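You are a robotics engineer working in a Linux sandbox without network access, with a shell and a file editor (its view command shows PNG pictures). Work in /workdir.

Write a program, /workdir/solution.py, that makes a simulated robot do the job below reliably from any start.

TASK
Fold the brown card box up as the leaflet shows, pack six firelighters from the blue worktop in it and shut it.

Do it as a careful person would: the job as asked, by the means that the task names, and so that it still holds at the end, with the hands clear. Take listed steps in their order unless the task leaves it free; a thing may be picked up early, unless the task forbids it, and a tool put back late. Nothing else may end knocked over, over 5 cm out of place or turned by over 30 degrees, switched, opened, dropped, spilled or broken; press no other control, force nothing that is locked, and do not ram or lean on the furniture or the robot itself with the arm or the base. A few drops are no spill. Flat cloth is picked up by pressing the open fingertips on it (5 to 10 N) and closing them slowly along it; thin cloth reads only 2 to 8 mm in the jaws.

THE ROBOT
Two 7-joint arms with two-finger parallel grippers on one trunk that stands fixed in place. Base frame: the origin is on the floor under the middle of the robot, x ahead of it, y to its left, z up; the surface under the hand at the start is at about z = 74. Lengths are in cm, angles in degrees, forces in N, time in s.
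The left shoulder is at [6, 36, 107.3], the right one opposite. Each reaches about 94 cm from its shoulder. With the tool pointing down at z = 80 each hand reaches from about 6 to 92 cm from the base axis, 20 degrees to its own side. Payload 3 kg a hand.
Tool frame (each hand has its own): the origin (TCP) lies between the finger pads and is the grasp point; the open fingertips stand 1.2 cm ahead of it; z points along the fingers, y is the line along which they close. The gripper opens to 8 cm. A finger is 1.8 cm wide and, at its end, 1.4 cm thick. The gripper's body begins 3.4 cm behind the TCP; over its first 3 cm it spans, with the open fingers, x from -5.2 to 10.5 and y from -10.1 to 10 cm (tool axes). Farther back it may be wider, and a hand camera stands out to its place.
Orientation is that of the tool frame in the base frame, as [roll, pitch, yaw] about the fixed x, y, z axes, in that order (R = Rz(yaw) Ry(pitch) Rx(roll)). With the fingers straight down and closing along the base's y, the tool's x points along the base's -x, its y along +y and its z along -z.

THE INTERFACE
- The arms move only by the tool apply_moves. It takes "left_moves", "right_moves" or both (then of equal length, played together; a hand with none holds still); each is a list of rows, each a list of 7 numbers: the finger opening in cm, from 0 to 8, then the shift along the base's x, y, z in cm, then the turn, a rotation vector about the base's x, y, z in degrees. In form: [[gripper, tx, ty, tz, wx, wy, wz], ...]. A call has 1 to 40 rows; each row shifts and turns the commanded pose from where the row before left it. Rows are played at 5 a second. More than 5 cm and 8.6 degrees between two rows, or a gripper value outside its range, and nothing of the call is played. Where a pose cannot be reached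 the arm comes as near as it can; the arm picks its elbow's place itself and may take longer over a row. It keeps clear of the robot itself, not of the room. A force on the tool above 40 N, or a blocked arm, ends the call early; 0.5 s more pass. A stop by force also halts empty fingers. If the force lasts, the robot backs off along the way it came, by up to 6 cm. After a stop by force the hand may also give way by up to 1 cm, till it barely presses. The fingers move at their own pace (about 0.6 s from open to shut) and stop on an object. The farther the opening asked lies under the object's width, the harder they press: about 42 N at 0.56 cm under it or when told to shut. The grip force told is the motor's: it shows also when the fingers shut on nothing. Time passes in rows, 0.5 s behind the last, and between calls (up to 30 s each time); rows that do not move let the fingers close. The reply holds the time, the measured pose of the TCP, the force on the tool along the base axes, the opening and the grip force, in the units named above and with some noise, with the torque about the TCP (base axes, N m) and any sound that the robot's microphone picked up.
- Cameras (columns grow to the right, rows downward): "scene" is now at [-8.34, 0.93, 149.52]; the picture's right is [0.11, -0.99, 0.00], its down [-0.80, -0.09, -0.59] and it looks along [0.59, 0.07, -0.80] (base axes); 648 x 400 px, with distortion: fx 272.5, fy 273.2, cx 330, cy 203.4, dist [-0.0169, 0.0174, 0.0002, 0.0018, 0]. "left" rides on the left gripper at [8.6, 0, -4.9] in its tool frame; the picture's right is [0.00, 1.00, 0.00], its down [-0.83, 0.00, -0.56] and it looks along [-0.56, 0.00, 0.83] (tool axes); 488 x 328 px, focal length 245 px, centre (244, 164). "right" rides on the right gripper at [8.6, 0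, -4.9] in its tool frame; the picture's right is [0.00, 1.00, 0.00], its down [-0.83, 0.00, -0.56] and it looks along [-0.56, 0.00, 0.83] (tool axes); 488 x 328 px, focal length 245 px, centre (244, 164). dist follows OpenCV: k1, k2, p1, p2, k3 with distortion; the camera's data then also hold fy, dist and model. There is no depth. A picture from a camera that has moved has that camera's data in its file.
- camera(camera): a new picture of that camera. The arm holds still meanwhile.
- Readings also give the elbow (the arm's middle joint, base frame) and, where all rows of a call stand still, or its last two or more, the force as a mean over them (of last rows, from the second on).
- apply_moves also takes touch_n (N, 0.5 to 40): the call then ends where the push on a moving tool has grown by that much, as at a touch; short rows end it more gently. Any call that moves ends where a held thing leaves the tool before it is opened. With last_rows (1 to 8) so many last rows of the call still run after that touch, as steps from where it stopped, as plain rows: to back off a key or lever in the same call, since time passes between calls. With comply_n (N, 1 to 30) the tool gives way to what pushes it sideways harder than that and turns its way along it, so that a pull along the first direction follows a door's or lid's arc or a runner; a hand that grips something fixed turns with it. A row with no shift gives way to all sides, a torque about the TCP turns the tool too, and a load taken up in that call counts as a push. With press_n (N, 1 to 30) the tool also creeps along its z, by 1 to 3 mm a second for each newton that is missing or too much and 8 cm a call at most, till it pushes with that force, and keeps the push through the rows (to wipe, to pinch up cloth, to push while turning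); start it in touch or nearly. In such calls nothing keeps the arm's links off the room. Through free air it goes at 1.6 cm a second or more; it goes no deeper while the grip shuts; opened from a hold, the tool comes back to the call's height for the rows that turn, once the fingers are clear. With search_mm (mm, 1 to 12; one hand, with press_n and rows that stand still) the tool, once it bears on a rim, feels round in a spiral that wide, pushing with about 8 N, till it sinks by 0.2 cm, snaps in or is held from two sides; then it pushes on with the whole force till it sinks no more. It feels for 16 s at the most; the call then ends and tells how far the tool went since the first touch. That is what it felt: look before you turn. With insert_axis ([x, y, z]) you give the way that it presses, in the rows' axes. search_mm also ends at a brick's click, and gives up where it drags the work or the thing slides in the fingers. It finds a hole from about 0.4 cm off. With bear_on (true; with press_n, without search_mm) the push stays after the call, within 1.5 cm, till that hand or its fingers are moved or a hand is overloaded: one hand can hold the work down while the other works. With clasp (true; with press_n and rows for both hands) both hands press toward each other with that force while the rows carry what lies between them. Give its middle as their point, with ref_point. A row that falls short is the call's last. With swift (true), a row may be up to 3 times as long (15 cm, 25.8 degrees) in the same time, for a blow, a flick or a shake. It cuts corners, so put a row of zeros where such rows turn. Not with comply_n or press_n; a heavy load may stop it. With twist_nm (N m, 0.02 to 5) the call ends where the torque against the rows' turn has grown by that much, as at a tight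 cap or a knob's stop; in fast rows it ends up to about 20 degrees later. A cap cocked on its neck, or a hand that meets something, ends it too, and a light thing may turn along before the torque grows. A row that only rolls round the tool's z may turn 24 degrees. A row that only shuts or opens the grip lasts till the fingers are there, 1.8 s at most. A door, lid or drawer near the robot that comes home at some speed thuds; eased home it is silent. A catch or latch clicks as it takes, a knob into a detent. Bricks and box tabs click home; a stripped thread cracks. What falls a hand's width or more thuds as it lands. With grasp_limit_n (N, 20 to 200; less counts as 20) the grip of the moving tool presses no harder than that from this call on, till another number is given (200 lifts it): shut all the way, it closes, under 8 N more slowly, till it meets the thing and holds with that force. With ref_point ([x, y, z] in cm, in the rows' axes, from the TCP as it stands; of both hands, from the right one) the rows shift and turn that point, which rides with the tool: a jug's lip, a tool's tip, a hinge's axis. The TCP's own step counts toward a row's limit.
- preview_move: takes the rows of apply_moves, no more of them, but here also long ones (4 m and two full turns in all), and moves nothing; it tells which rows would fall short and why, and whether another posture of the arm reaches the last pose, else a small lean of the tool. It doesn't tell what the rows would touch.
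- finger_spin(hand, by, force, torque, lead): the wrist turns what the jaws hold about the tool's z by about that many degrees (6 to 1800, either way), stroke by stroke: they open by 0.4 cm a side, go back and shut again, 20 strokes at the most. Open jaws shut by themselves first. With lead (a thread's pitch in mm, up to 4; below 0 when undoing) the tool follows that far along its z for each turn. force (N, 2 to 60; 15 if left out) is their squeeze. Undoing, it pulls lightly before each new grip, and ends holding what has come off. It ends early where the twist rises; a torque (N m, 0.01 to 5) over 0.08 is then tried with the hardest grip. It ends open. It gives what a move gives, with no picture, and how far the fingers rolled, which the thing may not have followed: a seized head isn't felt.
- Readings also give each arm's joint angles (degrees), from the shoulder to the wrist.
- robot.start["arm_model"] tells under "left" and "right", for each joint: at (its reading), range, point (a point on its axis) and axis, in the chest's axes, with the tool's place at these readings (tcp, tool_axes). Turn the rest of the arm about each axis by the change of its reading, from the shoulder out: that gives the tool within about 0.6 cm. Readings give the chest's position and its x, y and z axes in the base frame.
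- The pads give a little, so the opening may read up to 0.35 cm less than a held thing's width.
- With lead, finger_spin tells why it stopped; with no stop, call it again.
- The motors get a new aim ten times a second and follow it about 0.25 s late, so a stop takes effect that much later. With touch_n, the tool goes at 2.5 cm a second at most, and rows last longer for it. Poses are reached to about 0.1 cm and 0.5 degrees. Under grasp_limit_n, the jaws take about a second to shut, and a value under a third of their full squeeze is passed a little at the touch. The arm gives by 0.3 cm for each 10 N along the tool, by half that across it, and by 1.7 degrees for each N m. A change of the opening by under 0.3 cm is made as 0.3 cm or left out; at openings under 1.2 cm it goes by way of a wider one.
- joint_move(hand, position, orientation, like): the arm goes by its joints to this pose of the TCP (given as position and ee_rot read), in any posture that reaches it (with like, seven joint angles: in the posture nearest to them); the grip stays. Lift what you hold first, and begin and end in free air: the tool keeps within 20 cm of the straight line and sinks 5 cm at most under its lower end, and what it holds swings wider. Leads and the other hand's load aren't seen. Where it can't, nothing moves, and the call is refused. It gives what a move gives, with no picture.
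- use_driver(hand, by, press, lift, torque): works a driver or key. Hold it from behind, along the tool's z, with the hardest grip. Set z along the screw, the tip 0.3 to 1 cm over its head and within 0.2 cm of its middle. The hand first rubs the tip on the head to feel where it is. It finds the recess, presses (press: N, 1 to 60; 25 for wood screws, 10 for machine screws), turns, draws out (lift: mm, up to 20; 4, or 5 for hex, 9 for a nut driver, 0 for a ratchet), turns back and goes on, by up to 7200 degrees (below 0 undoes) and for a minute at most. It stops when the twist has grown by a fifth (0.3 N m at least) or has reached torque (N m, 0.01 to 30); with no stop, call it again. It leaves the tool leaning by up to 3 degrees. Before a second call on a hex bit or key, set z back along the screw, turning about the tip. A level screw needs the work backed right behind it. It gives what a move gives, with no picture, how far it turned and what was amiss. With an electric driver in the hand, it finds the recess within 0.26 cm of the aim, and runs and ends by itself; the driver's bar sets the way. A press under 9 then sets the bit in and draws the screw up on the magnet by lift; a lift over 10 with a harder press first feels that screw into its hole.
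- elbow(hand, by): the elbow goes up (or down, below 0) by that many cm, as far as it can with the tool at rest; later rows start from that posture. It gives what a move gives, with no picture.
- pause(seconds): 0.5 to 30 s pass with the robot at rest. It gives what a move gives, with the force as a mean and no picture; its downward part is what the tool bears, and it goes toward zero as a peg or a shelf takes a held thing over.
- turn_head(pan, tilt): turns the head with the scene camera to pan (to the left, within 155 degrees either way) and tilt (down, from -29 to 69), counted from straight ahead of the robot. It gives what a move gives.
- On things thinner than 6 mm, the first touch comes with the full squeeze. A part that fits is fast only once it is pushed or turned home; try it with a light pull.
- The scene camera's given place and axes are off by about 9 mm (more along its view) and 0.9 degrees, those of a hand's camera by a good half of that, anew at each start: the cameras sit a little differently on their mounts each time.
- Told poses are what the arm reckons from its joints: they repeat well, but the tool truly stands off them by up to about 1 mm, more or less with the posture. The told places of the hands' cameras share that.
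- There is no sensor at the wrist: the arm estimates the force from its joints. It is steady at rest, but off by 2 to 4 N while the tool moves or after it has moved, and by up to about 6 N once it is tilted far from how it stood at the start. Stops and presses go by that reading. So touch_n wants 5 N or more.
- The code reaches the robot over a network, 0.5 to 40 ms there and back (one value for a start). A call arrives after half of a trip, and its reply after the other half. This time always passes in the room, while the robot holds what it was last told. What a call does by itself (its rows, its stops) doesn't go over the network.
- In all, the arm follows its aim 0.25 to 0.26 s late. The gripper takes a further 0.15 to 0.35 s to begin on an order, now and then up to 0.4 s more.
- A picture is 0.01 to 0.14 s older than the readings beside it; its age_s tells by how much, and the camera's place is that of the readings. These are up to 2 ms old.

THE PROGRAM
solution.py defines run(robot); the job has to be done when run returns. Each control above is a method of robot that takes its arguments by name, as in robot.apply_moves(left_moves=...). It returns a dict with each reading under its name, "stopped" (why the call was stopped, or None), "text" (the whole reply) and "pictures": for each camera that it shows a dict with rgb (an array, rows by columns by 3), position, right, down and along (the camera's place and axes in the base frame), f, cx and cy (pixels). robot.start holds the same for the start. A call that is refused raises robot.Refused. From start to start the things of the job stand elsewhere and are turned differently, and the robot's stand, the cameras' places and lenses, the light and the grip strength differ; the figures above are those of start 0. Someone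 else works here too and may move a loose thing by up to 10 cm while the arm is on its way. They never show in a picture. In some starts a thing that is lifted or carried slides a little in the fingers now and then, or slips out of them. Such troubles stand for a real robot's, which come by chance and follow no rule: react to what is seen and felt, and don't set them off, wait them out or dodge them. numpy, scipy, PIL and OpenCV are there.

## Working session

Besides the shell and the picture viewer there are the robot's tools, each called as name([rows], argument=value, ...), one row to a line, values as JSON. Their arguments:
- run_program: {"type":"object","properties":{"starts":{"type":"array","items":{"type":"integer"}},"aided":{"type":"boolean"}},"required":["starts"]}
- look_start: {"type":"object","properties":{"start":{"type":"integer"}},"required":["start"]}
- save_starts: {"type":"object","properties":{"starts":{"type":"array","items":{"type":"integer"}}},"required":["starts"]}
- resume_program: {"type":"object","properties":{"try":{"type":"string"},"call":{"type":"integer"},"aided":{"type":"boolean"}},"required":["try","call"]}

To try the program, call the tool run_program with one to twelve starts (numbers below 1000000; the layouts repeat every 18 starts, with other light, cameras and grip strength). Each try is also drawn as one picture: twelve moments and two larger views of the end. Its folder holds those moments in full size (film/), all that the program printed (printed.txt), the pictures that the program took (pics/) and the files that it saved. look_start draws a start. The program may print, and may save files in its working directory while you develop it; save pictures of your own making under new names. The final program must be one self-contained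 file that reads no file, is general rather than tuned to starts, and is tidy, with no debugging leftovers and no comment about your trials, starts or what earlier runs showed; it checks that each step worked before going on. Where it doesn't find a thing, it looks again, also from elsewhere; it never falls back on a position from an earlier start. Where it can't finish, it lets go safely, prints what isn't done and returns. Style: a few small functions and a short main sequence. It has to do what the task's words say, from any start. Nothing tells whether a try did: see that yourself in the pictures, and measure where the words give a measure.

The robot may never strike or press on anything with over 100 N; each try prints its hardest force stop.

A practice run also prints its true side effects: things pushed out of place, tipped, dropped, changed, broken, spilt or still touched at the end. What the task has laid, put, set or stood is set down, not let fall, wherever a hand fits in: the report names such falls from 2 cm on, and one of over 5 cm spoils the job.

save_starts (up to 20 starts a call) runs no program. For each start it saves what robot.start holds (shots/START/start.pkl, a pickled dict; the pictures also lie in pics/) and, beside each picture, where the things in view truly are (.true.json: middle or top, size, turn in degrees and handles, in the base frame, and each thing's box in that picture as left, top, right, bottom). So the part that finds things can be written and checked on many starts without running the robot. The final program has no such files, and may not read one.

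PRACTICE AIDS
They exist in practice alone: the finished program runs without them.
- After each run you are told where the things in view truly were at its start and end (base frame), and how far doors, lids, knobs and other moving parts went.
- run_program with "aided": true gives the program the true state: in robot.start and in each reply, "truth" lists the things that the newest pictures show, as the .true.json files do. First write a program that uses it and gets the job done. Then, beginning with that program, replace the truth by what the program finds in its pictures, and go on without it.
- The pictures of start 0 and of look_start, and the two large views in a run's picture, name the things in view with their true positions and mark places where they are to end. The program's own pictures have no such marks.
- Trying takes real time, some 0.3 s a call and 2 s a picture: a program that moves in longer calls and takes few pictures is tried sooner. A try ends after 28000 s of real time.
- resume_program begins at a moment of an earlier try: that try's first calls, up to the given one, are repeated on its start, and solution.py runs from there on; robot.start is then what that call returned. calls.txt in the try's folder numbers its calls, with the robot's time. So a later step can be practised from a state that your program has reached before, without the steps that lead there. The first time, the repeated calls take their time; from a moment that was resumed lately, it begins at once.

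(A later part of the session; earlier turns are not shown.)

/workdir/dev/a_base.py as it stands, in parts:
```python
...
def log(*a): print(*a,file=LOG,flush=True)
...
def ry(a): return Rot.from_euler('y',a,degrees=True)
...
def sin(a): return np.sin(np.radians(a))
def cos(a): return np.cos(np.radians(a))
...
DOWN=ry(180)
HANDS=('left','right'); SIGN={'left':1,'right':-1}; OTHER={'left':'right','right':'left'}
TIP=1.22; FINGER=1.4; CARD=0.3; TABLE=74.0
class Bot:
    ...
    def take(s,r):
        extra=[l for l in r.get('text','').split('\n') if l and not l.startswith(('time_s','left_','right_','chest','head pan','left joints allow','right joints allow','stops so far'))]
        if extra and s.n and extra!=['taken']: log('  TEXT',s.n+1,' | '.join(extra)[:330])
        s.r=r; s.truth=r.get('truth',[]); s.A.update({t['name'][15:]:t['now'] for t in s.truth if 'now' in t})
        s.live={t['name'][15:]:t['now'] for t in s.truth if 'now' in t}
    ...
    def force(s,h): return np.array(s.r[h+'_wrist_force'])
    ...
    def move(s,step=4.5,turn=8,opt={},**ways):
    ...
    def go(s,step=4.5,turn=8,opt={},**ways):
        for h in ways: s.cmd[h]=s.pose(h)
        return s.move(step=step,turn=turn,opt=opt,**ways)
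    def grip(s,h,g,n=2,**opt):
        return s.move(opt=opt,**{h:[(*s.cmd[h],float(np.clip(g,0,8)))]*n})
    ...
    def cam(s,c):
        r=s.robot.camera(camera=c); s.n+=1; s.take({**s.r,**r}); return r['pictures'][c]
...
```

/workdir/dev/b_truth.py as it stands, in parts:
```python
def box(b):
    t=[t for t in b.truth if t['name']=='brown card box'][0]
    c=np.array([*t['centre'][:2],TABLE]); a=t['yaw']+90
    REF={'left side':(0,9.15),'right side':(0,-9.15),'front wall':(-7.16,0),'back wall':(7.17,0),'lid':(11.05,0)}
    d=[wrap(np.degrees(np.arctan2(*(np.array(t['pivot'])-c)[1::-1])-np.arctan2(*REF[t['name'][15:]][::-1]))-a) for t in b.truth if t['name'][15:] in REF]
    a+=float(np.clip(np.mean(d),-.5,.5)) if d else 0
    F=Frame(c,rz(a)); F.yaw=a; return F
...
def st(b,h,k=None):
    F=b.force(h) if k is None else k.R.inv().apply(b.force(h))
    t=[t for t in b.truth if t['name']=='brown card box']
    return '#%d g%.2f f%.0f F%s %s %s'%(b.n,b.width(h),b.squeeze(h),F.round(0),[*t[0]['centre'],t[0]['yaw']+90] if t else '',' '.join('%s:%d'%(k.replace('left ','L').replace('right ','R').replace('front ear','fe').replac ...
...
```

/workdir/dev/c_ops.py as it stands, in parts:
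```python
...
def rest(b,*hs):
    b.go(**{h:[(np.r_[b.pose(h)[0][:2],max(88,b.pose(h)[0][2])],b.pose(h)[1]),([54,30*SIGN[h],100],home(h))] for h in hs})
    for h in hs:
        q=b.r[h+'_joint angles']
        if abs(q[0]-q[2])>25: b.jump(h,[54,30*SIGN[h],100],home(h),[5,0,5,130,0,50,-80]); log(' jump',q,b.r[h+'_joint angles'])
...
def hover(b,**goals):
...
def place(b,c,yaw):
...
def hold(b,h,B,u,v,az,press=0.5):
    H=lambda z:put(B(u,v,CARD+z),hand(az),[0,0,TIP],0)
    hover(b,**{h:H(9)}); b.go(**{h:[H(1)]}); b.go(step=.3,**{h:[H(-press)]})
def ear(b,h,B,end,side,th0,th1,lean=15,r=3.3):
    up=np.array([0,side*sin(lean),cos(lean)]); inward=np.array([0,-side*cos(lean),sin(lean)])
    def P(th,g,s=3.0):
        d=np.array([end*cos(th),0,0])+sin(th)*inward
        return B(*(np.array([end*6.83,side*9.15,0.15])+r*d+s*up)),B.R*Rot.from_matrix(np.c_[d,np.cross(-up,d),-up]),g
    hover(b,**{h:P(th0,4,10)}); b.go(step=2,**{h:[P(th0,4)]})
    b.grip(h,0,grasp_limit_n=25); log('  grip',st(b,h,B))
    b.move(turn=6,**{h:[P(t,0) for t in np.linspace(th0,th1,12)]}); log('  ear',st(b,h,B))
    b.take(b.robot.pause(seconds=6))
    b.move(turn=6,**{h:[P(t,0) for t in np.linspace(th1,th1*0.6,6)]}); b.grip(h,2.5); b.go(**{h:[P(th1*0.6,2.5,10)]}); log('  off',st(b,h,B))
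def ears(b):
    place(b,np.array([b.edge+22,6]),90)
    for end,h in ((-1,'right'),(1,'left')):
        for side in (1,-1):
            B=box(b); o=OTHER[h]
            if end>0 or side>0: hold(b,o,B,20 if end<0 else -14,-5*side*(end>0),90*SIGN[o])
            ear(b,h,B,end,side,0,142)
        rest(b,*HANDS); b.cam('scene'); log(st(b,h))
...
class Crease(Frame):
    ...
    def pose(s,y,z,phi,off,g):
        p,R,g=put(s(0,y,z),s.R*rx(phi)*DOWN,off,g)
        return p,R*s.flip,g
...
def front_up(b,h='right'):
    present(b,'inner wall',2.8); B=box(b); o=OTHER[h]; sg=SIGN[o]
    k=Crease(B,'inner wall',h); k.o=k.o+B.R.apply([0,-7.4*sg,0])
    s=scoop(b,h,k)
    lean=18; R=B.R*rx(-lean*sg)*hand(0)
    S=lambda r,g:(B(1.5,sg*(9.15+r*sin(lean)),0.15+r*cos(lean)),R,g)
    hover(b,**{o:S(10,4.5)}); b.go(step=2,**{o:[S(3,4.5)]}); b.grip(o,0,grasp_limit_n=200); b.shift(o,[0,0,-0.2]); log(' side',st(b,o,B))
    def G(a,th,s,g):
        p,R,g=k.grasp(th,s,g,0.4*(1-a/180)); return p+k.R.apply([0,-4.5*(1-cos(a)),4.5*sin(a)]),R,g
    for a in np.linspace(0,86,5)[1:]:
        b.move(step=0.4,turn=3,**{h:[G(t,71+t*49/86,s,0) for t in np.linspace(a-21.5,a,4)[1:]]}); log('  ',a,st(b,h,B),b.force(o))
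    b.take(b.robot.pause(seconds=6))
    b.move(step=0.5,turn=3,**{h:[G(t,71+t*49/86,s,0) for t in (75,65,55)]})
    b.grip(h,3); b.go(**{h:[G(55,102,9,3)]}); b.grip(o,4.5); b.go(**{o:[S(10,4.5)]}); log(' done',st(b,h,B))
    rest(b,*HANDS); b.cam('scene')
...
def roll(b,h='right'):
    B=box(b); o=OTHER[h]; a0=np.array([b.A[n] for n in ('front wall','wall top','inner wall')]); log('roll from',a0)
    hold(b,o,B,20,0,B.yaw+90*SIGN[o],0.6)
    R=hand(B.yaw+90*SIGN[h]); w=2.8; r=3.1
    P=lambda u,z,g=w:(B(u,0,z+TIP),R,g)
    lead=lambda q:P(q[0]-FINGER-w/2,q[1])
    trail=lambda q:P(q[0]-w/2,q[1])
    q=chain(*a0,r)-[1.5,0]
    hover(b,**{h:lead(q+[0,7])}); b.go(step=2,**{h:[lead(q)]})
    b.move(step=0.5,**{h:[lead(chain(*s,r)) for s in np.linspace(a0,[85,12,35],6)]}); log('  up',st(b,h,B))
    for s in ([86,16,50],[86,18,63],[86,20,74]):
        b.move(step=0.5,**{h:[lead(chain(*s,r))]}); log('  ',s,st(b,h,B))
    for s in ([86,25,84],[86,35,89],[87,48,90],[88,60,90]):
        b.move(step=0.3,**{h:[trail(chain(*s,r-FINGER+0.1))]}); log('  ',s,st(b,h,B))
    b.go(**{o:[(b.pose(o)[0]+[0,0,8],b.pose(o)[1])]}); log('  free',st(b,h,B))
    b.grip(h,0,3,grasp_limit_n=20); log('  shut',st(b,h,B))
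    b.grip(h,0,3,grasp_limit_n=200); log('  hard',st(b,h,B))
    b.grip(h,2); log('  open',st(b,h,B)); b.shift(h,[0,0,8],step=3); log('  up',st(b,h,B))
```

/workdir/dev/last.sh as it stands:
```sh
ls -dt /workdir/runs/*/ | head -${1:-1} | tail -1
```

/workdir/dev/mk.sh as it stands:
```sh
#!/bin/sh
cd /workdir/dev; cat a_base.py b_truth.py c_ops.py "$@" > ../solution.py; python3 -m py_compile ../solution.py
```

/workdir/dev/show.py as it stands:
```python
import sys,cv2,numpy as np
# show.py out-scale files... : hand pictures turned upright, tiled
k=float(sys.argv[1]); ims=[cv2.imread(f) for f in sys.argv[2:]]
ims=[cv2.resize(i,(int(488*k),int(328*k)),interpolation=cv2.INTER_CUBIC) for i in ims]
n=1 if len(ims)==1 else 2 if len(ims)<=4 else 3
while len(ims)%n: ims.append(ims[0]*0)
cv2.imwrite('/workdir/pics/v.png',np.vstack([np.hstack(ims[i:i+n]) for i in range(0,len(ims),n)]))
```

```bash
cd /workdir
python3 - <<'E'
s=open('dev/c_ops.py').read()
s=s.replace("def ears(b):\n    place(b,np.array([b.edge+22,6]),90)\n",'''def crease_over(b,h,k,th0,th1,r,touch=None):
    P=lambda th,dy=0,dz=0:k.pose(r*cos(th)+0.15*sin(th)+dy,0.15+r*sin(th)-0.15*cos(th)+dz,0,[0,-1.4,TIP],0)
    z0=min(r,k.L*sin(th0)-0.6)
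    S=lambda dz:k.pose(k.L*cos(th0)+1.2,z0+dz,0,[0,-1.4,TIP],0)
    hover(b,**{h:S(7)}); b.go(step=2,**{h:[S(0)]})
    b.move(step=0.5,**{h:[P(t) for t in np.linspace(max(th0,75),th1-20*bool(touch),8)]}); log('  push',st(b,h,k))
    if touch: log(b.move(step=0.08,opt=dict(touch_n=touch),**{h:[P(t) for t in np.linspace(th1-20,th1,5)]}) is not None,st(b,h,k))
    b.take(b.robot.pause(seconds=7)); log('  held',st(b,h,k))
    b.move(step=0.7,**{h:[P(t) for t in np.linspace(th1-25,0.6*th1-10,6)]+[P(0.6*th1-10,0.5,6)]}); log('  off',st(b,h,k))
def sides_over(b):
    place(b,np.array([b.edge+22,6]),90); B=box(b)
    hold(b,'right',B,-8.5,0,-90)
    for name in ('left side','right side'):
        k=Crease(box(b),name,'left'); k.o=k.o+B.R.apply([4.2,0,0])
        crease_over(b,'left',k,66,160,3.2,touch=9)
    rest(b,*HANDS); b.cam('scene')
def ears(b):
''').replace("lean=15,r=3.3","lean=6,r=3.3")
s=s.replace("np.linspace(0,86,5)[1:]","(21.5,43,64.5)").replace("(75,65,55)","(55,45,38)").replace("G(55,102,9,3)","G(38,90,9,3)")
s+='''def peek(b,h='right',u=-4):
    B=box(b); hover(b,**{h:(B(u,0,22)+[-2,0,0],ry(25)*DOWN,8)}); b.cam(h); rest(b,h); log({k:round(v) for k,v in b.live.items()})
'''
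open('dev/c_ops.py','w').write(s)
E
cat > dev/e21.py <<'E'
def run(robot):
    b=Bot(robot); b.edge=22.6; b.cam('scene'); b.handle=((0,-9.15),90)
    sides_over(b); ears(b); b.mute=['back ear']
    front_up(b); peek(b)
    roll(b)
    rest(b,*HANDS); peek(b); b.cam('scene')
E
dev/mk.sh e21.py
```

```text
(no output)
```

resume_program(try="runs/028_start1", call=181, aided=true)

```text
start 1: the program ran to its end; ended at 1091 s after 121 calls; force stops 2, the hardest at 43 N; side effects: none; picture: runs/035_start1/film.png
truly, at the start (base frame, cm): brown card box middle [46.3, -0.4, 74.1], turned -125.0 degrees; firelighter middle [37.2, 35.0, 75.3], turned -6.0 degrees; brown card box inside top [46.5, -0.5, 74.3], turned -125.0 degrees; firelighter middle [37.4, 24.2, 75.3], turned -78.0 degrees; firelighter middle [58.5, -30.3, 75.3], turned 84.0 degrees; firelighter middle [50.2, -28.5, 75.3], turned 168.0 degrees; firelighter middle [32.3, -26.0, 75.3], turned 84.0 degrees; firelighter middle [45.2, 28.1, 75.3], turned 3.0 degrees; brown card box right lid wing middle [55.3, -19.0, 74.1], turned to 0.0 degrees (shut 90.0, open 0.0); brown card box right back ear middle [47.4, -14.6, 74.1], turned to 0.0 degrees (shut 90.0, open 0.0); brown card box left front ear middle [45.0, 14.0, 74.1], turned to 0.0 degrees (shut 90.0, open 0.0); brown card box left side middle [52.7, 8.8, 74.1], turned to 0.0 degrees (shut 90.0, open 0.0); brown card box lid middle [60.9, -10.5, 74.1], turned to 0.0 degrees (shut 90.0, open 0.0); brown card box lid flap middle [67.6, -15.1, 74.1], turned to 0.0 degrees (shut 90.0, open 0.0); brown card box left back ear middle [60.1, 3.6, 74.1], turned to 0.0 degrees (shut 90.0, open 0.0); brown card box back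 wall middle [53.8, -5.6, 74.1], turned to -0.0 degrees (shut 90.0, open 0.0)
truly, at the end (base frame, cm): brown card box middle [39.6, 0.0, 74.2], turned -90.0 degrees; firelighter middle [36.5, 43.9, 75.3], turned -6.0 degrees; brown card box inside top [39.8, 0.0, 74.3], turned -90.0 degrees; firelighter middle [45.6, 43.9, 75.3], turned 2.0 degrees; firelighter middle [54.6, 44.1, 75.3], turned -77.0 degrees; firelighter middle [36.6, -44.1, 75.3], turned 84.0 degrees; firelighter middle [45.6, -44.1, 75.3], turned 168.0 degrees; firelighter middle [54.6, -44.1, 75.3], turned 84.0 degrees; brown card box left lid wing middle [57.6, 10.2, 74.2], turned to 0.5 degrees (shut 90.0, open 0.0); brown card box right lid wing middle [57.7, -10.1, 74.2], turned to 0.4 degrees (shut 90.0, open 0.0); brown card box left back ear middle [46.8, 7.5, 76.6], turned to 81.7 degrees (shut 90.0, open 0.0); brown card box right back ear middle [46.8, -7.3, 76.5], turned to 81.7 degrees (shut 90.0, open 0.0); brown card box right side middle [39.7, -9.5, 76.1], turned to 78.2 degrees (shut 90.0, open 0.0); brown card box left side middle [39.6, 9.7, 76.1], turned to 75.9 degrees (shut 90.0, open 0.0); brown card box left front ear middle [32.5, 7.3, 76.6], turned to 82.5 degrees (shut 90.0, open 0.0); brown card box right front ear middle [32.5, -7.2, 76.5], turned to 82.6 degrees (shut 90.0, open 0.0)
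truly, parts that move: brown card box right lid wing turns from 90 (shut) to 0 (open) degrees: 0 at the start, 0 to 0.4 on the way, 0.4 at the end; brown card box right back ear turns from 90 (shut) to 0 (open) degrees: 0 at the start, -0.4 to 139.8 on the way, 81.7 at the end; brown card box left front ear turns from 90 (shut) to 0 (open) degrees: 0 at the start, -4.7 to 140.6 on the way, 82.5 at the end; brown card box left side turns from 90 (shut) to 0 (open) degrees: 0 at the start, 0 to 137.1 on the way, 75.9 at the end; brown card box lid turns from 90 (shut) to 0 (open) degrees: 0 at the start, 0 to 0.5 on the way, -0 at the end; brown card box lid flap turns from 90 (shut) to 0 (open) degrees: 0 at the start, 0 to 0.1 on the way, 0.1 at the end; brown card box left back ear turns from 90 (shut) to 0 (open) degrees: 0 at the start, -4.8 to 139.7 on the way, 81.7 at the end; brown card box back wall turns from 90 (shut) to 0 (open) degrees: -0 at the start, -0.4 to 0.2 on the way, 0 at the end
```

```bash
cd /workdir; grep -v "jump\|  grip\|  ear" $(dev/last.sh)log.txt; python3 dev/show.py 1.6 $(ls $(dev/last.sh)pics/*right.png | tail -1)
```

```text
  push #7 g0.00 f0 F[2. 1. 6.] [44.6, 0.1, 74.1, 90.0] Lside:135
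  TEXT 8 stopped in row 12 (left hand): the force on the tool changed by as much as was asked; the commanded pose now lies on the row's line, as far along as the tool got
True #8 g0.00 f0 F[ 3. -1.  6.] [45.0, 0.0, 74.1, 90.0] Lbe:-5 Lfe:-5 Lside:137
  held #8 g0.00 f0 F[ 2. -0.  6.] [45.0, 0.0, 74.1, 90.0] Lbe:-4 Lfe:-4 Lside:137
  off #9 g0.00 f0 F[ 1.  1. -0.] [45.5, 0.0, 74.2, 89.0] Lside:80 Rside:79
  push #12 g0.00 f0 F[-1.  0.  0.] [42.5, 0.1, 74.2, 90.0] Rside:84
  TEXT 13 stopped in row 9 (left hand): the force on the tool changed by as much as was asked; the commanded pose now lies on the row's line, as far along as the tool got
True #13 g0.00 f0 F[-1.  1.  1.] [42.4, 0.1, 74.2, 90.0] Rside:85
  held #13 g0.00 f0 F[-1.  1.  1.] [42.4, 0.1, 74.2, 90.0] Rside:85
  off #14 g0.00 f0 F[-1.  0. -1.] [42.5, 0.1, 74.2, 90.0] Lside:80 Rside:79
  off #26 g2.48 f0 F[-0.  1.  1.] [42.5, 0.0, 74.2, 90.0] Lfe:82 Lside:80
  off #33 g2.48 f0 F[ 0. -0.  0.] [42.6, 0.0, 74.2, 90.0] Rfe:83 Rside:79
#35 g2.48 f0 F[-0.  1.  1.] [42.6, 0.0, 74.2, 90.0] Rfe:82
  off #45 g2.48 f0 F[ 0. -1.  0.] [42.5, 0.1, 74.2, 91.0] Lbe:82 Lfe:82 Lside:80 Rfe:82
  off #55 g2.48 f0 F[ 0. -0. -0.] [42.6, 0.1, 74.2, 91.0] Lfe:82 Rbe:82 Rfe:82 Rside:80
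#57 g2.48 f0 F[-0. -1. -0.] [42.5, 0.1, 74.2, 91.0] Rbe:82 Rfe:82
 steer left -90 72
  held #60 g0.27 f38 F[-0.  2.  4.] [42.5, 0.0, 74.2, 91.0] Lfe:82 Rfe:82 Rside:90
  moved #61 g0.27 f38 F[ 1.  0. -0.] [35.1, 0.0, 74.2, 0.0] Lfe:82 Rfe:82 Rside:90
 want [41.11  0.  ] 0 got [41.1  -0.02] -0.2
 down #69 g5.36 f0 F[0. 2. 4.] [35.2, 0.1, 74.2, 0.0] Lfe:82 Lside:80 Rfe:82 Rside:80
  TEXT 70 stopped in row 1 (right hand): the force on the tool passed its limit at 40 N (the readings are from after the stop); the commanded pose is now the measured one
 shut #70 g3.13 f7 F[1. 2. 6.] [35.9, -0.1, 74.2, -2.0] inner:8 Lfe:82 Lside:80 Rfe:82 Rside:79 wall top:3
  rise #71 g0.77 f17 F[ 0. -1.  3.] [35.6, 0.2, 74.2, 0.0] front:6 inner:30 Lfe:82 Lside:80 Rfe:82 Rside:79 wall top:14
 clamp #72 g0.24 f38 F[-1. -1.  5.] [34.8, 0.2, 74.2, 0.0] inner:51 Lfe:82 Lside:80 Rfe:82 Rside:79 wall top:18
 side #76 g0.27 f38 F[ 1.  2. -1.] [34.7, 0.2, 74.2, 0.0] inner:54 Lfe:82 Lside:72 Rfe:82 wall top:16
   21.5 #77 g0.24 f38 F[-3. -4. -1.] [34.8, 0.2, 74.3, 0.0] front:15 inner:52 Lfe:82 Lside:73 Rfe:82 Rside:79 wall top:16 [1.8 1.9 3.4]
   43 #78 g0.24 f38 F[-3. -4.  0.] [34.9, 0.2, 74.3, 0.0] front:33 inner:47 Lfe:82 Lside:73 Rfe:82 Rside:79 wall top:16 [2.5 2.9 2.7]
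   64.5 #79 g0.24 f38 F[-4. -4.  2.] [34.9, 0.2, 74.2, 1.0] front:55 inner:40 Lfe:82 Lside:73 Rfe:82 Rside:79 wall top:13 [1.1 3.1 2.6]
 done #84 g3.03 f0 F[-1. -1.  1.] [34.8, 0.1, 74.2, 0.0] front:30 inner:29 Lfe:82 Lside:72 Rfe:82 Rside:79 wall top:6
{'left lid wing': 0, 'right lid wing': 0, 'left back ear': 82, 'right back ear': 82, 'left side': 72, 'right side': 79, 'lid': 0, 'lid flap': 0}
roll from [30.2  6.4 29.1]
  up #97 g2.81 f0 F[-2.  1.  2.] [34.9, 0.0, 74.2, 0.0] front:84 inner:40 Lfe:87 Rfe:88 wall top:12
   [86, 16, 50] #98 g2.82 f0 F[-2. -1.  5.] [34.9, 0.0, 74.1, 0.0] front:90 inner:46 Lfe:91 Rfe:90 wall top:14
   [86, 18, 63] #99 g2.82 f0 F[ 0. -0.  6.] [34.9, 0.0, 74.1, 0.0] front:90 inner:56 Lfe:93 Rfe:92 wall top:18
   [86, 20, 74] #100 g2.82 f0 F[-0. -0.  8.] [34.9, 0.0, 74.1, 0.0] front:90 inner:69 Lfe:92 Rfe:91 wall top:15
   [86, 25, 84] #101 g2.81 f0 F[-2. -4. 16.] [34.9, 0.0, 74.1, 0.0] front:91 inner:76 Lfe:93 Rfe:93 wall top:14
   [86, 35, 89] #102 g2.81 f0 F[-2. -6. 24.] [34.9, 0.0, 74.1, 0.0] front:92 inner:78 Lfe:94 Rfe:98 wall top:14
   [87, 48, 90] #103 g2.81 f0 F[-2. -9. 34.] [34.9, 0.0, 74.1, 0.0] front:92 inner:82 Lfe:94 Rfe:97 wall top:15
  TEXT 104 stopped in row 2 (right hand): the force on the tool passed its limit at 43 N (the readings are from after the stop); the commanded pose is now the measured one
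   [88, 60, 90] #104 g2.82 f0 F[-0.  1.  8.] [35.1, 0.1, 74.2, 0.0] front:91 inner:80 Lfe:93 Rfe:92 wall top:16
  free #105 g2.82 f0 F[ 0. -1.  8.] [35.1, 0.1, 74.2, 0.0] front:90 inner:80 Lfe:92 Rfe:92 Rside:78 wall top:16
  shut #106 g0.00 f2 F[-1. -2. 14.] [35.2, 0.1, 74.1, 0.0] front:89 inner:74 Lfe:90 Lside:76 Rfe:89 wall top:15
  hard #107 g0.00 f2 F[-1. -2. 14.] [35.2, 0.1, 74.1, 0.0] front:89 inner:74 Lfe:90 Lside:76 Rfe:89 wall top:15
  open #108 g1.99 f0 F[-2. -1.  3.] [36.3, 0.2, 74.1, 0.0] front:90 inner:66 Lfe:91 Lside:76 Rfe:90 wall top:12
  up #109 g2.01 f0 F[ 1. -0.  0.] [39.6, 0.0, 74.2, 0.0] front:51 inner:44 Lfe:82 wall top:6
{'left lid wing': 0, 'right lid wing': 0, 'left back ear': 82, 'right back ear': 82, 'right side': 78, 'left side': 76, 'left front ear': 82, 'right front ear': 83}
```

```bash
cd /workdir; python3 - <<'E'
s=open('dev/c_ops.py').read()
i=s.index('    if touch: log('); j=s.index("    b.take(b.robot.pause(seconds=7))")
s=s[:i]+'''    if touch:
        for t in np.arange(th1-18,th1+20,3):
            b.move(**{h:[P(t)]}); F=np.linalg.norm(b.force(h)); log('   ',t,st(b,h,k),b.force(OTHER[h]))
            if F>touch: break
'''+s[j:]
s=s.replace("crease_over(b,'left',k,66,160,3.2,touch=9)","crease_over(b,'left',k,66,160,3.2,touch=24)").replace("hold(b,'right',B,-8.5,0,-90)","hold(b,'right',B,-8.5,0,-90,0.8)")
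s=s.replace("lean=18; R=B.R*rx","lean=4; R=B.R*rx").replace("B(1.5,sg*(9.15+r*sin(lean))","B(2.5,sg*(9.15+r*sin(lean))").replace("(21.5,43,64.5)","(21.5,43,55)").replace("(55,45,38)","(45,38,32)").replace("G(38,90,9,3)","G(32,88,9,3)")
s=s.replace("lean=6,r=3.3","lean=4,r=3.3")
open('dev/c_ops.py','w').write(s)
E
dev/mk.sh e21.py
```

```text
(no output)
```

resume_program(try="runs/028_start1", call=181, aided=true)

```text
start 1: the program ran to its end; ended at 1107 s after 138 calls; force stops 1, the hardest at 40 N; side effects: none; picture: runs/036_start1/film.png
truly, at the start (base frame, cm): brown card box middle [46.3, -0.4, 74.1], turned -125.0 degrees; firelighter middle [37.2, 35.0, 75.3], turned -6.0 degrees; brown card box inside top [46.5, -0.5, 74.3], turned -125.0 degrees; firelighter middle [37.4, 24.2, 75.3], turned -78.0 degrees; firelighter middle [58.5, -30.3, 75.3], turned 84.0 degrees; firelighter middle [50.2, -28.5, 75.3], turned 168.0 degrees; firelighter middle [32.3, -26.0, 75.3], turned 84.0 degrees; firelighter middle [45.2, 28.1, 75.3], turned 3.0 degrees; brown card box right lid wing middle [55.3, -19.0, 74.1], turned to 0.0 degrees (shut 90.0, open 0.0); brown card box right back ear middle [47.4, -14.6, 74.1], turned to 0.0 degrees (shut 90.0, open 0.0); brown card box left front ear middle [45.0, 14.0, 74.1], turned to 0.0 degrees (shut 90.0, open 0.0); brown card box left side middle [52.7, 8.8, 74.1], turned to 0.0 degrees (shut 90.0, open 0.0); brown card box lid middle [60.9, -10.5, 74.1], turned to 0.0 degrees (shut 90.0, open 0.0); brown card box lid flap middle [67.6, -15.1, 74.1], turned to 0.0 degrees (shut 90.0, open 0.0); brown card box left back ear middle [60.1, 3.6, 74.1], turned to 0.0 degrees (shut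 90.0, open 0.0); brown card box back wall middle [53.8, -5.6, 74.1], turned to -0.0 degrees (shut 90.0, open 0.0)
truly, at the end (base frame, cm): brown card box middle [35.7, -0.2, 74.2], turned -90.0 degrees; firelighter middle [36.5, 43.9, 75.3], turned -6.0 degrees; brown card box inside top [35.9, -0.2, 74.3], turned -90.0 degrees; firelighter middle [45.6, 43.9, 75.3], turned 2.0 degrees; firelighter middle [54.6, 44.1, 75.3], turned -77.0 degrees; firelighter middle [36.6, -44.1, 75.3], turned 84.0 degrees; firelighter middle [45.6, -44.1, 75.3], turned 168.0 degrees; firelighter middle [54.6, -44.1, 75.3], turned 84.0 degrees; brown card box right lid wing middle [53.7, -10.3, 74.2], turned to 0.4 degrees (shut 90.0, open 0.0); brown card box left lid wing middle [53.7, 10.0, 74.2], turned to 0.5 degrees (shut 90.0, open 0.0); brown card box right back ear middle [42.9, -7.5, 76.5], turned to 81.8 degrees (shut 90.0, open 0.0); brown card box left back ear middle [42.9, 6.9, 76.3], turned to 81.9 degrees (shut 90.0, open 0.0); brown card box right side middle [35.7, -9.7, 76.1], turned to 79.5 degrees (shut 90.0, open 0.0); brown card box left side middle [35.7, 9.1, 76.1], turned to 85.2 degrees (shut 90.0, open 0.0); brown card box lid middle [53.5, -0.2, 74.2], turned to -0.3 degrees (shut 90.0, open 0.0); brown card box lid flap middle [61.6, -0.1, 74.2], turned to 0.1 degrees (shut 90.0, open 0.0)
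truly, parts that move: brown card box right lid wing turns from 90 (shut) to 0 (open) degrees: 0 at the start, 0 to 0.4 on the way, 0.4 at the end; brown card box right back ear turns from 90 (shut) to 0 (open) degrees: 0 at the start, 0 to 140 on the way, 81.8 at the end; brown card box left front ear turns from 90 (shut) to 0 (open) degrees: 0 at the start, -51.2 to 140.7 on the way, 83.1 at the end; brown card box left side turns from 90 (shut) to 0 (open) degrees: 0 at the start, 0 to 152.8 on the way, 85.2 at the end; brown card box lid turns from 90 (shut) to 0 (open) degrees: 0 at the start, -0.3 to 0.4 on the way, -0.3 at the end; brown card box lid flap turns from 90 (shut) to 0 (open) degrees: 0 at the start, 0 to 0.1 on the way, 0.1 at the end; brown card box left back ear turns from 90 (shut) to 0 (open) degrees: 0 at the start, -54.1 to 140 on the way, 81.9 at the end; brown card box back wall turns from 90 (shut) to 0 (open) degrees: -0 at the start, -0.1 to 0.3 on the way, 0.2 at the end
```

```bash
cd /workdir; grep -v "jump\|  grip\|  ear\|^#\|steer\|moved\|want" $(dev/last.sh)log.txt | cut -c1-170; python3 dev/show.py 1.6 $(ls $(dev/last.sh)pics/*right.png | tail -1)
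```

```text
  push #7 g0.00 f0 F[2. 5. 5.] [44.7, 0.1, 74.1, 90.0] Lside:135
    142 #8 g0.00 f0 F[3. 6. 6.] [44.7, 0.1, 74.1, 90.0] Lbe:-2 Lfe:-2 Lside:137 [-4.7 -4.1 23.7]
    145 #9 g0.00 f0 F[3. 5. 7.] [44.7, 0.1, 74.1, 90.0] Lbe:-4 Lfe:-4 Lside:138 [-4.5 -3.9 23.3]
    148 #10 g0.00 f0 F[3. 7. 8.] [44.7, 0.1, 74.1, 90.0] Lbe:-6 Lfe:-6 Lside:140 [-4.2 -4.  23.1]
    151 #11 g0.00 f0 F[ 5.  6. 10.] [44.7, 0.1, 74.1, 90.0] Lbe:-10 Lfe:-10 Lside:142 [-4.2 -4.1 23.1]
    154 #12 g0.00 f0 F[ 5.  6. 12.] [44.7, 0.1, 74.1, 90.0] Lbe:-13 Lfe:-13 Lside:143 [-4.1 -4.  23. ]
    157 #13 g0.00 f0 F[ 5.  8. 14.] [44.7, 0.1, 74.1, 90.0] Lbe:-17 Lfe:-17 Lside:145 [-3.9 -4.  22.8]
    160 #14 g0.00 f0 F[ 6. 11. 16.] [44.7, 0.1, 74.1, 90.0] Lbe:-21 Lfe:-21 Lside:146 [-3.9 -3.9 23.2]
    163 #15 g0.00 f0 F[ 7. 10. 17.] [44.7, 0.1, 74.1, 90.0] Lbe:-25 Lfe:-25 Lside:148 [-3.9 -4.  22.9]
    166 #16 g0.00 f0 F[ 6. 10. 18.] [44.7, 0.1, 74.1, 90.0] Lbe:-28 Lfe:-28 Lside:149 [-3.5 -3.9 22.7]
    169 #17 g0.00 f0 F[ 6. 11. 21.] [44.7, 0.1, 74.1, 90.0] Lbe:-32 Lfe:-32 Lside:150 [-3.2 -4.  22.7]
  held #17 g0.00 f0 F[ 5.  8. 18.] [44.7, 0.1, 74.1, 90.0] Lbe:-54 Lfe:-51 Lside:153
  TEXT 18 stopped in row 3 (right hand): the force on the tool passed its limit at 40 N (the readings are from after the stop); the commanded pose is now the measured one
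  off #18 g0.00 f1 F[2. 2. 5.] [45.0, 0.1, 74.1, 90.0] Lbe:-37 Lfe:-36 Lside:148
  push #21 g0.00 f1 F[-2.  2.  2.] [41.9, 0.0, 74.2, 90.0] Lfe:-27 Rside:81
    142 #22 g0.00 f0 F[-2.  2.  4.] [41.9, 0.0, 74.1, 90.0] Lfe:-27 Rside:82 [-0.1 -0.2  0.9]
    145 #23 g0.00 f0 F[-2.  3.  5.] [41.9, 0.0, 74.1, 90.0] Lfe:-27 Rside:82 [-0.2 -0.2  0.9]
    148 #24 g0.00 f0 F[-3.  2.  9.] [41.9, 0.0, 74.1, 90.0] Lfe:-27 Rside:82 [-0.2 -0.3  0.9]
    151 #25 g0.00 f0 F[-2.  3. 12.] [41.9, 0.0, 74.1, 90.0] Lfe:-27 Rside:83 [-0.2 -0.2  0.9]
    154 #26 g0.00 f0 F[-3.  4. 15.] [41.9, 0.0, 74.1, 90.0] Lfe:-27 Rside:83 [-0.2 -0.2  0.9]
    157 #27 g0.00 f0 F[-4.  5. 17.] [41.9, 0.0, 74.1, 90.0] Lfe:-27 Rside:83 [-0.1 -0.1  0.9]
    160 #28 g0.00 f0 F[-5.  5. 19.] [41.9, 0.0, 74.1, 90.0] Lfe:-27 Rside:84 [-0.2 -0.2  0.8]
    163 #29 g0.00 f0 F[-5.  5. 22.] [41.8, 0.0, 74.1, 90.0] Lfe:-27 Rside:83 [-0.2 -0.2  0.8]
    166 #30 g0.00 f0 F[-5.  5. 26.] [41.8, 0.0, 74.1, 90.0] Lfe:-27 Rside:82 [-0.2 -0.2  0.9]
  held #30 g0.00 f0 F[-4.  6. 26.] [41.8, -0.1, 74.1, 90.0] Lfe:-27 Rside:81
  off #31 g0.00 f0 F[-1.  0. -1.] [41.8, -0.1, 74.2, 90.0] Lfe:-27 Lside:90 Rside:78
  off #43 g2.48 f0 F[-1. -0.  1.] [41.7, -0.2, 74.2, 90.0] Lfe:83 Lside:86
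  off #50 g2.48 f0 F[1. 0. 1.] [41.7, -0.3, 74.2, 90.0] Rfe:82 Rside:79
  off #62 g2.48 f0 F[-0. -0. -0.] [41.6, -0.1, 74.2, 90.0] Lbe:82 Lfe:82 Lside:86 Rfe:82
  off #72 g2.48 f0 F[ 1. -0. -0.] [41.7, 0.0, 74.2, 90.0] Lfe:82 Rbe:82 Rfe:82 Rside:80
  held #77 g0.27 f38 F[0. 1. 0.] [41.6, 0.0, 74.2, 90.0] Lfe:82 Rfe:82 Rside:90
 down #85 g5.42 f0 F[1. 1. 5.] [35.1, 0.0, 74.2, 0.0] Lfe:82 Lside:86 Rfe:82 Rside:80
 shut #86 g3.21 f16 F[-2.  4. 16.] [35.9, -0.3, 74.3, -2.0] front:-3 inner:10 Lfe:82 Lside:86 Rfe:82 Rside:79 wall top:2
  rise #87 g0.48 f14 F[-1.  0.  3.] [35.3, 0.1, 74.2, 0.0] front:7 inner:40 Lfe:82 Lside:86 Rfe:82 Rside:79 wall top:14
 clamp #88 g0.24 f38 F[-0.  2.  3.] [34.9, 0.2, 74.2, 0.0] front:5 inner:50 Lfe:82 Lside:86 Rfe:82 Rside:79 wall top:14
 side #92 g0.27 f38 F[1. 3. 6.] [34.8, 0.1, 74.2, 0.0] front:6 inner:54 Lfe:82 Lside:87 Rfe:82 wall top:11
   21.5 #93 g0.24 f38 F[-3. -2. -1.] [34.8, 0.1, 74.3, 0.0] front:19 inner:52 Lfe:82 Lside:87 Rfe:82 wall top:11 [1.7 2.7 7.9]
   43 #94 g0.24 f38 F[-2. -1. -0.] [34.8, 0.1, 74.3, 0.0] front:41 inner:45 Lfe:83 Lside:87 Rfe:82 Rside:79 wall top:9 [2.1 2.3 6.2]
   55 #95 g0.24 f38 F[-3. -3. -1.] [34.8, 0.1, 74.3, 0.0] front:52 inner:42 Lfe:85 Lside:87 Rfe:82 Rside:79 wall top:8 [0.3 2.1 6.7]
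 done #100 g3.03 f0 F[0. 0. 0.] [34.8, 0.0, 74.2, 0.0] front:27 inner:29 Lfe:83 Lside:86 Rfe:82 Rside:79
{'left lid wing': 0, 'right lid wing': 0, 'right back ear': 82, 'left back ear': 82, 'right side': 79, 'left side': 86, 'lid': 0, 'lid flap': 0}
roll from [27.4  1.3 29. ]
  up #113 g2.81 f0 F[-2.  1.  4.] [34.9, -0.1, 74.1, 0.0] front:82 inner:43 Lfe:88 Rfe:88 wall top:7
   [86, 16, 50] #114 g2.82 f0 F[-2. -2.  6.] [34.9, -0.1, 74.1, 0.0] front:86 inner:52 Lfe:89 Rfe:88 wall top:10
   [86, 18, 63] #115 g2.84 f0 F[-0. -1.  6.] [34.9, -0.1, 74.1, 0.0] front:85 inner:67 Lfe:89 Rfe:88 wall top:12
   [86, 20, 74] #116 g2.82 f0 F[-1. -1.  6.] [34.9, -0.1, 74.1, 0.0] front:86 inner:79 Lfe:89 Rfe:88 wall top:12
   [86, 25, 84] #117 g2.82 f0 F[-1. -3.  9.] [34.9, -0.1, 74.1, 0.0] front:88 inner:88 Lfe:89 Rfe:89 wall top:12
   [86, 35, 89] #118 g2.82 f0 F[-0. -1. 10.] [34.9, -0.1, 74.1, 0.0] front:88 inner:102 Lfe:89 Rfe:89 wall top:12
   [87, 48, 90] #119 g2.86 f1 F[ 1. -3. 15.] [34.9, -0.1, 74.1, 0.0] front:90 inner:109 Lfe:90 Rfe:89 wall top:12
   [88, 60, 90] #120 g2.86 f2 F[ 1. -5. 22.] [34.9, -0.1, 74.1, 0.0] front:90 inner:111 Lfe:90 Rfe:90 wall top:14
  free #121 g2.86 f2 F[ 2. -2. 18.] [34.9, -0.1, 74.1, 0.0] front:90 inner:115 Lfe:90 Lside:85 Rfe:89 wall top:16
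  shut #122 g1.87 f18 F[-2. -4. 18.] [34.2, -0.1, 74.1, 0.0] front:90 inner:120 Lfe:90 Lside:85 Rfe:90 wall top:11
  hard #123 g1.58 f30 F[-4. -4. 17.] [34.2, -0.1, 74.1, 0.0] front:91 inner:124 Lfe:90 Lside:85 Rfe:90 wall top:13
  open #124 g2.02 f0 F[1. 0. 5.] [34.3, -0.1, 74.2, 0.0] front:88 inner:120 Lfe:89 Lside:85 Rfe:89 wall top:10
  up #125 g2.01 f0 F[-0. -0. -0.] [35.7, -0.2, 74.2, 0.0] front:52 inner:70 Lfe:83 Rfe:82 wall top:3
{'right lid wing': 0, 'left lid wing': 0, 'right back ear': 82, 'left back ear': 82, 'right side': 80, 'left side': 85, 'lid': 0, 'lid flap': 0}
```

```bash
cd /workdir
python3 - <<'E'
s=open('dev/c_ops.py').read()
s=s.replace("crease_over(b,'left',k,66,160,3.2,touch=24)","crease_over(b,'right',k,66,160,3.2,touch=17)").replace("hold(b,'right',B,-8.5,0,-90,0.8)","hold(b,'left',B,18,0,90,0.6)")
s=s.replace("k=Crease(box(b),name,'left'); k.o=k.o+B.R.apply([4.2,0,0])","k=Crease(box(b),name,'right'); k.o=k.o+B.R.apply([2,0,0])")
s=s.replace("np.arange(th1-18,th1+20,3)","np.arange(th1-10,th1+20,4)").replace("lean=4; R=B.R*rx","lean=1; R=B.R*rx").replace("lean=4,r=3.3","lean=2,r=3.3")
s=s.replace("np.linspace(a0,[85,12,35],6)","np.linspace(a0,[89,12,35],6)").replace("([86,16,50],[86,18,63],[86,20,74])","([91,25,40],[91,35,45],[91,42,48])").replace("([86,25,84],[86,35,89],[87,48,90],[88,60,90])","([91,50,58],[91,55,68],[90,60,78],[90,62,88])")
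open('dev/c_ops.py','w').write(s)
E
dev/mk.sh e21.py
```

```text
(no output)
```

resume_program(try="runs/028_start1", call=181, aided=true)

```text
start 1: the program ran to its end; ended at 1091 s after 126 calls; force stops 0; side effects: none; picture: runs/037_start1/film.png
truly, at the start (base frame, cm): brown card box middle [46.3, -0.4, 74.1], turned -125.0 degrees; firelighter middle [37.2, 35.0, 75.3], turned -6.0 degrees; brown card box inside top [46.5, -0.5, 74.3], turned -125.0 degrees; firelighter middle [37.4, 24.2, 75.3], turned -78.0 degrees; firelighter middle [58.5, -30.3, 75.3], turned 84.0 degrees; firelighter middle [50.2, -28.5, 75.3], turned 168.0 degrees; firelighter middle [32.3, -26.0, 75.3], turned 84.0 degrees; firelighter middle [45.2, 28.1, 75.3], turned 3.0 degrees; brown card box right lid wing middle [55.3, -19.0, 74.1], turned to 0.0 degrees (shut 90.0, open 0.0); brown card box right back ear middle [47.4, -14.6, 74.1], turned to 0.0 degrees (shut 90.0, open 0.0); brown card box left front ear middle [45.0, 14.0, 74.1], turned to 0.0 degrees (shut 90.0, open 0.0); brown card box left side middle [52.7, 8.8, 74.1], turned to 0.0 degrees (shut 90.0, open 0.0); brown card box lid middle [60.9, -10.5, 74.1], turned to 0.0 degrees (shut 90.0, open 0.0); brown card box lid flap middle [67.6, -15.1, 74.1], turned to 0.0 degrees (shut 90.0, open 0.0); brown card box left back ear middle [60.1, 3.6, 74.1], turned to 0.0 degrees (shut 90.0, open 0.0); brown card box back wall middle [53.8, -5.6, 74.1], turned to -0.0 degrees (shut 90.0, open 0.0)
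truly, at the end (base frame, cm): brown card box middle [52.5, -27.7, 74.2], turned -86.0 degrees; firelighter middle [36.5, 43.9, 75.3], turned -6.0 degrees; brown card box inside top [52.7, -27.7, 74.3], turned -86.0 degrees; firelighter middle [45.6, 43.9, 75.3], turned 2.0 degrees; firelighter middle [54.6, 44.1, 75.3], turned -77.0 degrees; firelighter middle [36.6, -44.1, 75.3], turned 84.0 degrees; firelighter middle [45.6, -44.1, 75.3], turned 168.0 degrees; firelighter middle [54.6, -44.1, 75.3], turned 84.0 degrees; brown card box inner wall middle [43.7, -28.3, 79.1], turned to 74.9 degrees (shut 90.0, open 0.0); brown card box right side middle [53.1, -36.9, 76.1], turned to 87.1 degrees (shut 90.0, open 0.0); brown card box right back ear middle [60.2, -34.3, 76.2], turned to 80.7 degrees (shut 90.0, open 0.0); brown card box wall top middle [42.7, -28.4, 77.4], turned to 6.6 degrees (shut 90.0, open 0.0); brown card box right front ear middle [45.9, -35.0, 76.2], turned to 84.2 degrees (shut 90.0, open 0.0); brown card box left back ear middle [59.2, -20.2, 76.2], turned to 81.6 degrees (shut 90.0, open 0.0); brown card box front wall middle [44.1, -28.3, 75.6], turned to 49.6 degrees (shut 90.0, open 0.0); brown card box left side middle [51.9, -18.5, 76.1], turned to 87.0 degrees (shut 90.0, open 0.0)
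truly, parts that move: brown card box right lid wing turns from 90 (shut) to 0 (open) degrees: 0 at the start, 0 to 0.4 on the way, 0.4 at the end; brown card box right back ear turns from 90 (shut) to 0 (open) degrees: 0 at the start, -29.3 to 138.3 on the way, 80.7 at the end; brown card box left front ear turns from 90 (shut) to 0 (open) degrees: 0 at the start, -27.8 to 140.9 on the way, 84.1 at the end; brown card box left side turns from 90 (shut) to 0 (open) degrees: 0 at the start, 0 to 147.9 on the way, 87 at the end; brown card box lid turns from 90 (shut) to 0 (open) degrees: 0 at the start, 0 to 1.1 on the way, 1.1 at the end; brown card box lid flap turns from 90 (shut) to 0 (open) degrees: 0 at the start, 0 to 0.1 on the way, 0.1 at the end; brown card box left back ear turns from 90 (shut) to 0 (open) degrees: 0 at the start, -27.8 to 139.8 on the way, 81.6 at the end; brown card box back wall turns from 90 (shut) to 0 (open) degrees: -0 at the start, -0.5 to 0.4 on the way, -0 at the end
```

```bash
cd /workdir; grep -v "jump\|  grip\|  ear\|^#\|steer\|moved\|want" $(dev/last.sh)log.txt | cut -c1-170; python3 dev/show.py 1.6 $(ls $(dev/last.sh)pics/*right.png | tail -1)
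```

```text
  push #7 g0.00 f5 F[-0.  2.  6.] [44.7, 0.0, 74.1, 90.0] Lside:134
    150 #8 g0.00 f5 F[-3.  7. 13.] [44.7, 0.0, 74.1, 90.0] Lbe:-3 Lfe:-3 Lside:139 [-2.3  3.  20.2]
    154 #9 g0.00 f6 F[-3.  7. 15.] [44.7, 0.0, 74.1, 90.0] Lbe:-7 Lfe:-7 Lside:141 [-2.3  2.7 20.2]
    158 #10 g0.00 f5 F[-3.  9. 17.] [44.7, 0.0, 74.1, 90.0] Lbe:-12 Lfe:-12 Lside:143 [-1.6  2.8 19.5]
  held #10 g0.00 f5 F[-2.  4. 12.] [44.7, 0.0, 74.1, 90.0] Lbe:-28 Lfe:-28 Lside:148
  off #11 g0.00 f5 F[-1.  1.  1.] [44.7, 0.0, 74.2, 90.0] Lbe:-12 Lside:87
  push #14 g0.00 f5 F[1. 4. 6.] [44.7, 0.0, 74.1, 90.0] Rside:135
    150 #15 g0.00 f5 F[ 3.  5. 12.] [44.7, 0.0, 74.1, 90.0] Rbe:-3 Rfe:-3 Rside:138 [-1.9  2.8 19.4]
    154 #16 g0.00 f6 F[ 3.  5. 13.] [44.7, 0.0, 74.1, 90.0] Rbe:-6 Rfe:-6 Rside:140 [-2.1  2.9 19.9]
    158 #17 g0.00 f5 F[ 4.  5. 16.] [44.7, 0.0, 74.1, 90.0] Rbe:-10 Rfe:-10 Rside:142 [-1.8  3.1 19.7]
    162 #18 g0.00 f5 F[ 5.  6. 18.] [44.7, 0.0, 74.1, 90.0] Rbe:-14 Rfe:-14 Rside:144 [-1.9  2.9 19.7]
  held #18 g0.00 f5 F[ 4.  3. 15.] [44.7, 0.0, 74.1, 90.0] Rbe:-29 Rfe:-29 Rside:148
  off #19 g0.00 f6 F[-0. -1. -0.] [44.7, 0.0, 74.2, 90.0] Lbe:-12 Rbe:-13 Rside:88
  off #32 g2.48 f0 F[0. 0. 0.] [44.6, -0.1, 74.2, 90.0] Lfe:83 Lside:87
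  off #39 g2.48 f0 F[-0. -0.  0.] [44.8, -0.2, 74.2, 90.0] Rfe:83 Rside:88
  off #51 g2.48 f0 F[ 1. -0.  1.] [44.8, -0.1, 74.2, 90.0] Lbe:82 Lfe:83 Lside:88 Rfe:83
  off #61 g2.48 f0 F[-0. -1. -0.] [44.8, 0.0, 74.2, 91.0] Lfe:83 Rbe:81 Rfe:83 Rside:87
  held #66 g0.27 f38 F[0. 2. 1.] [44.6, -0.1, 74.2, 91.0] Lfe:83 Rfe:83 Rside:90
 down #74 g5.36 f0 F[-1.  2.  6.] [35.0, 0.0, 74.2, 0.0] Lfe:83 Lside:87 Rfe:83 Rside:88
 shut #75 g3.13 f18 F[-0.  3. 14.] [35.8, -0.2, 74.3, -2.0] front:-3 inner:10 Lfe:82 Lside:87 Rfe:83 Rside:88 wall top:2
  rise #76 g0.49 f15 F[-0. -1.  3.] [35.1, 0.1, 74.1, 0.0] front:7 inner:39 Lfe:82 Lside:87 Rfe:83 Rside:88 wall top:14
 clamp #77 g0.24 f38 F[-0. -1.  3.] [34.8, 0.1, 74.2, 0.0] front:6 inner:50 Lfe:82 Lside:87 Rfe:83 Rside:88 wall top:14
 side #81 g0.27 f38 F[1. 3. 4.] [34.7, 0.1, 74.2, 0.0] front:6 inner:53 Lfe:82 Lside:89 Rfe:83 wall top:11
   21.5 #82 g0.24 f38 F[-1. -3. -3.] [34.7, 0.0, 74.3, 0.0] front:19 inner:52 Lfe:82 Lside:90 Rfe:83 wall top:11 [1.2 3.1 6.9]
   43 #83 g0.24 f38 F[-2. -3. -1.] [34.8, 0.0, 74.4, 0.0] front:39 inner:47 Lfe:86 Lside:90 Rfe:83 Rside:88 wall top:10 [2.1 2.9 4.8]
   55 #84 g0.24 f38 F[-3. -4.  1.] [34.8, 0.0, 74.4, 0.0] front:50 inner:44 Lfe:87 Lside:90 Rfe:84 Rside:87 wall top:9 [2.5 3.2 5.2]
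 done #89 g3.03 f0 F[-1. -1.  2.] [34.8, -0.1, 74.2, 1.0] front:26 inner:28 Lfe:83 Lside:88 Rfe:83
{'left lid wing': 0, 'right lid wing': 0, 'right back ear': 81, 'left back ear': 82, 'right side': 86, 'left side': 88, 'lid': 0, 'lid flap': 0}
roll from [26.2  1.3 28.5]
  up #102 g2.74 f0 F[-2.  0.  3.] [35.0, -0.1, 74.1, 0.0] front:86 inner:43 Lfe:89 Rfe:89 wall top:8
   [91, 25, 40] #103 g2.75 f0 F[-2. -1.  6.] [35.0, -0.1, 74.1, 0.0] front:91 inner:53 Lfe:90 Rfe:90 wall top:11
   [91, 35, 45] #104 g2.75 f0 F[ 0. -0.  7.] [35.0, -0.1, 74.1, 0.0] front:91 inner:66 Lfe:90 Rfe:90 wall top:13
   [91, 42, 48] #105 g2.72 f0 F[-3. -0.  8.] [35.0, -0.1, 74.1, 0.0] front:91 inner:75 Lfe:90 Rfe:90 wall top:15
   [91, 50, 58] #106 g2.74 f0 F[-2.  2.  9.] [35.0, -0.1, 74.1, 0.0] front:91 inner:92 Lfe:90 Rfe:90 wall top:15
   [91, 55, 68] #107 g2.75 f0 F[-1. -1.  9.] [35.0, -0.1, 74.1, 0.0] front:91 inner:107 Lfe:90 Rfe:90 wall top:13
   [90, 60, 78] #108 g2.77 f1 F[ 0. -0.  8.] [35.0, -0.1, 74.1, 0.0] front:87 inner:119 Lfe:89 Rfe:89 wall top:12
   [90, 62, 88] #109 g2.84 f4 F[6. 0. 9.] [35.0, -0.1, 74.2, 0.0] front:88 inner:123 Lfe:89 Rfe:89 wall top:11
  free #110 g2.77 f0 F[ 2. -1.  7.] [34.4, -0.1, 74.1, 1.0] front:88 inner:125 Lfe:89 Rfe:89 Rside:86 wall top:9
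  shut #111 g1.58 f17 F[ 0. -1.  5.] [34.3, -0.2, 74.1, 0.0] front:91 inner:134 Lfe:90 Rfe:90 Rside:86 wall top:12
  hard #112 g1.34 f38 F[-2. -1.  7.] [34.4, -0.2, 74.1, 0.0] front:91 inner:133 Lfe:90 Rfe:90 Rside:87 wall top:19
  open #113 g1.90 f4 F[-1. -1.  6.] [34.2, -0.2, 74.2, 0.0] front:89 inner:130 Lfe:89 Rfe:89 Rside:87 wall top:12
  up #114 g1.92 f4 F[0. 0. 0.] [33.4, -0.2, 80.3, 0.0] front:86 inner:123 Lfe:89 Rfe:89 Rside:87 wall top:12
{'inner wall': 75, 'right side': 87, 'right back ear': 81, 'wall top': 7, 'right front ear': 84, 'left back ear': 82, 'front wall': 50, 'left side': 87}
```

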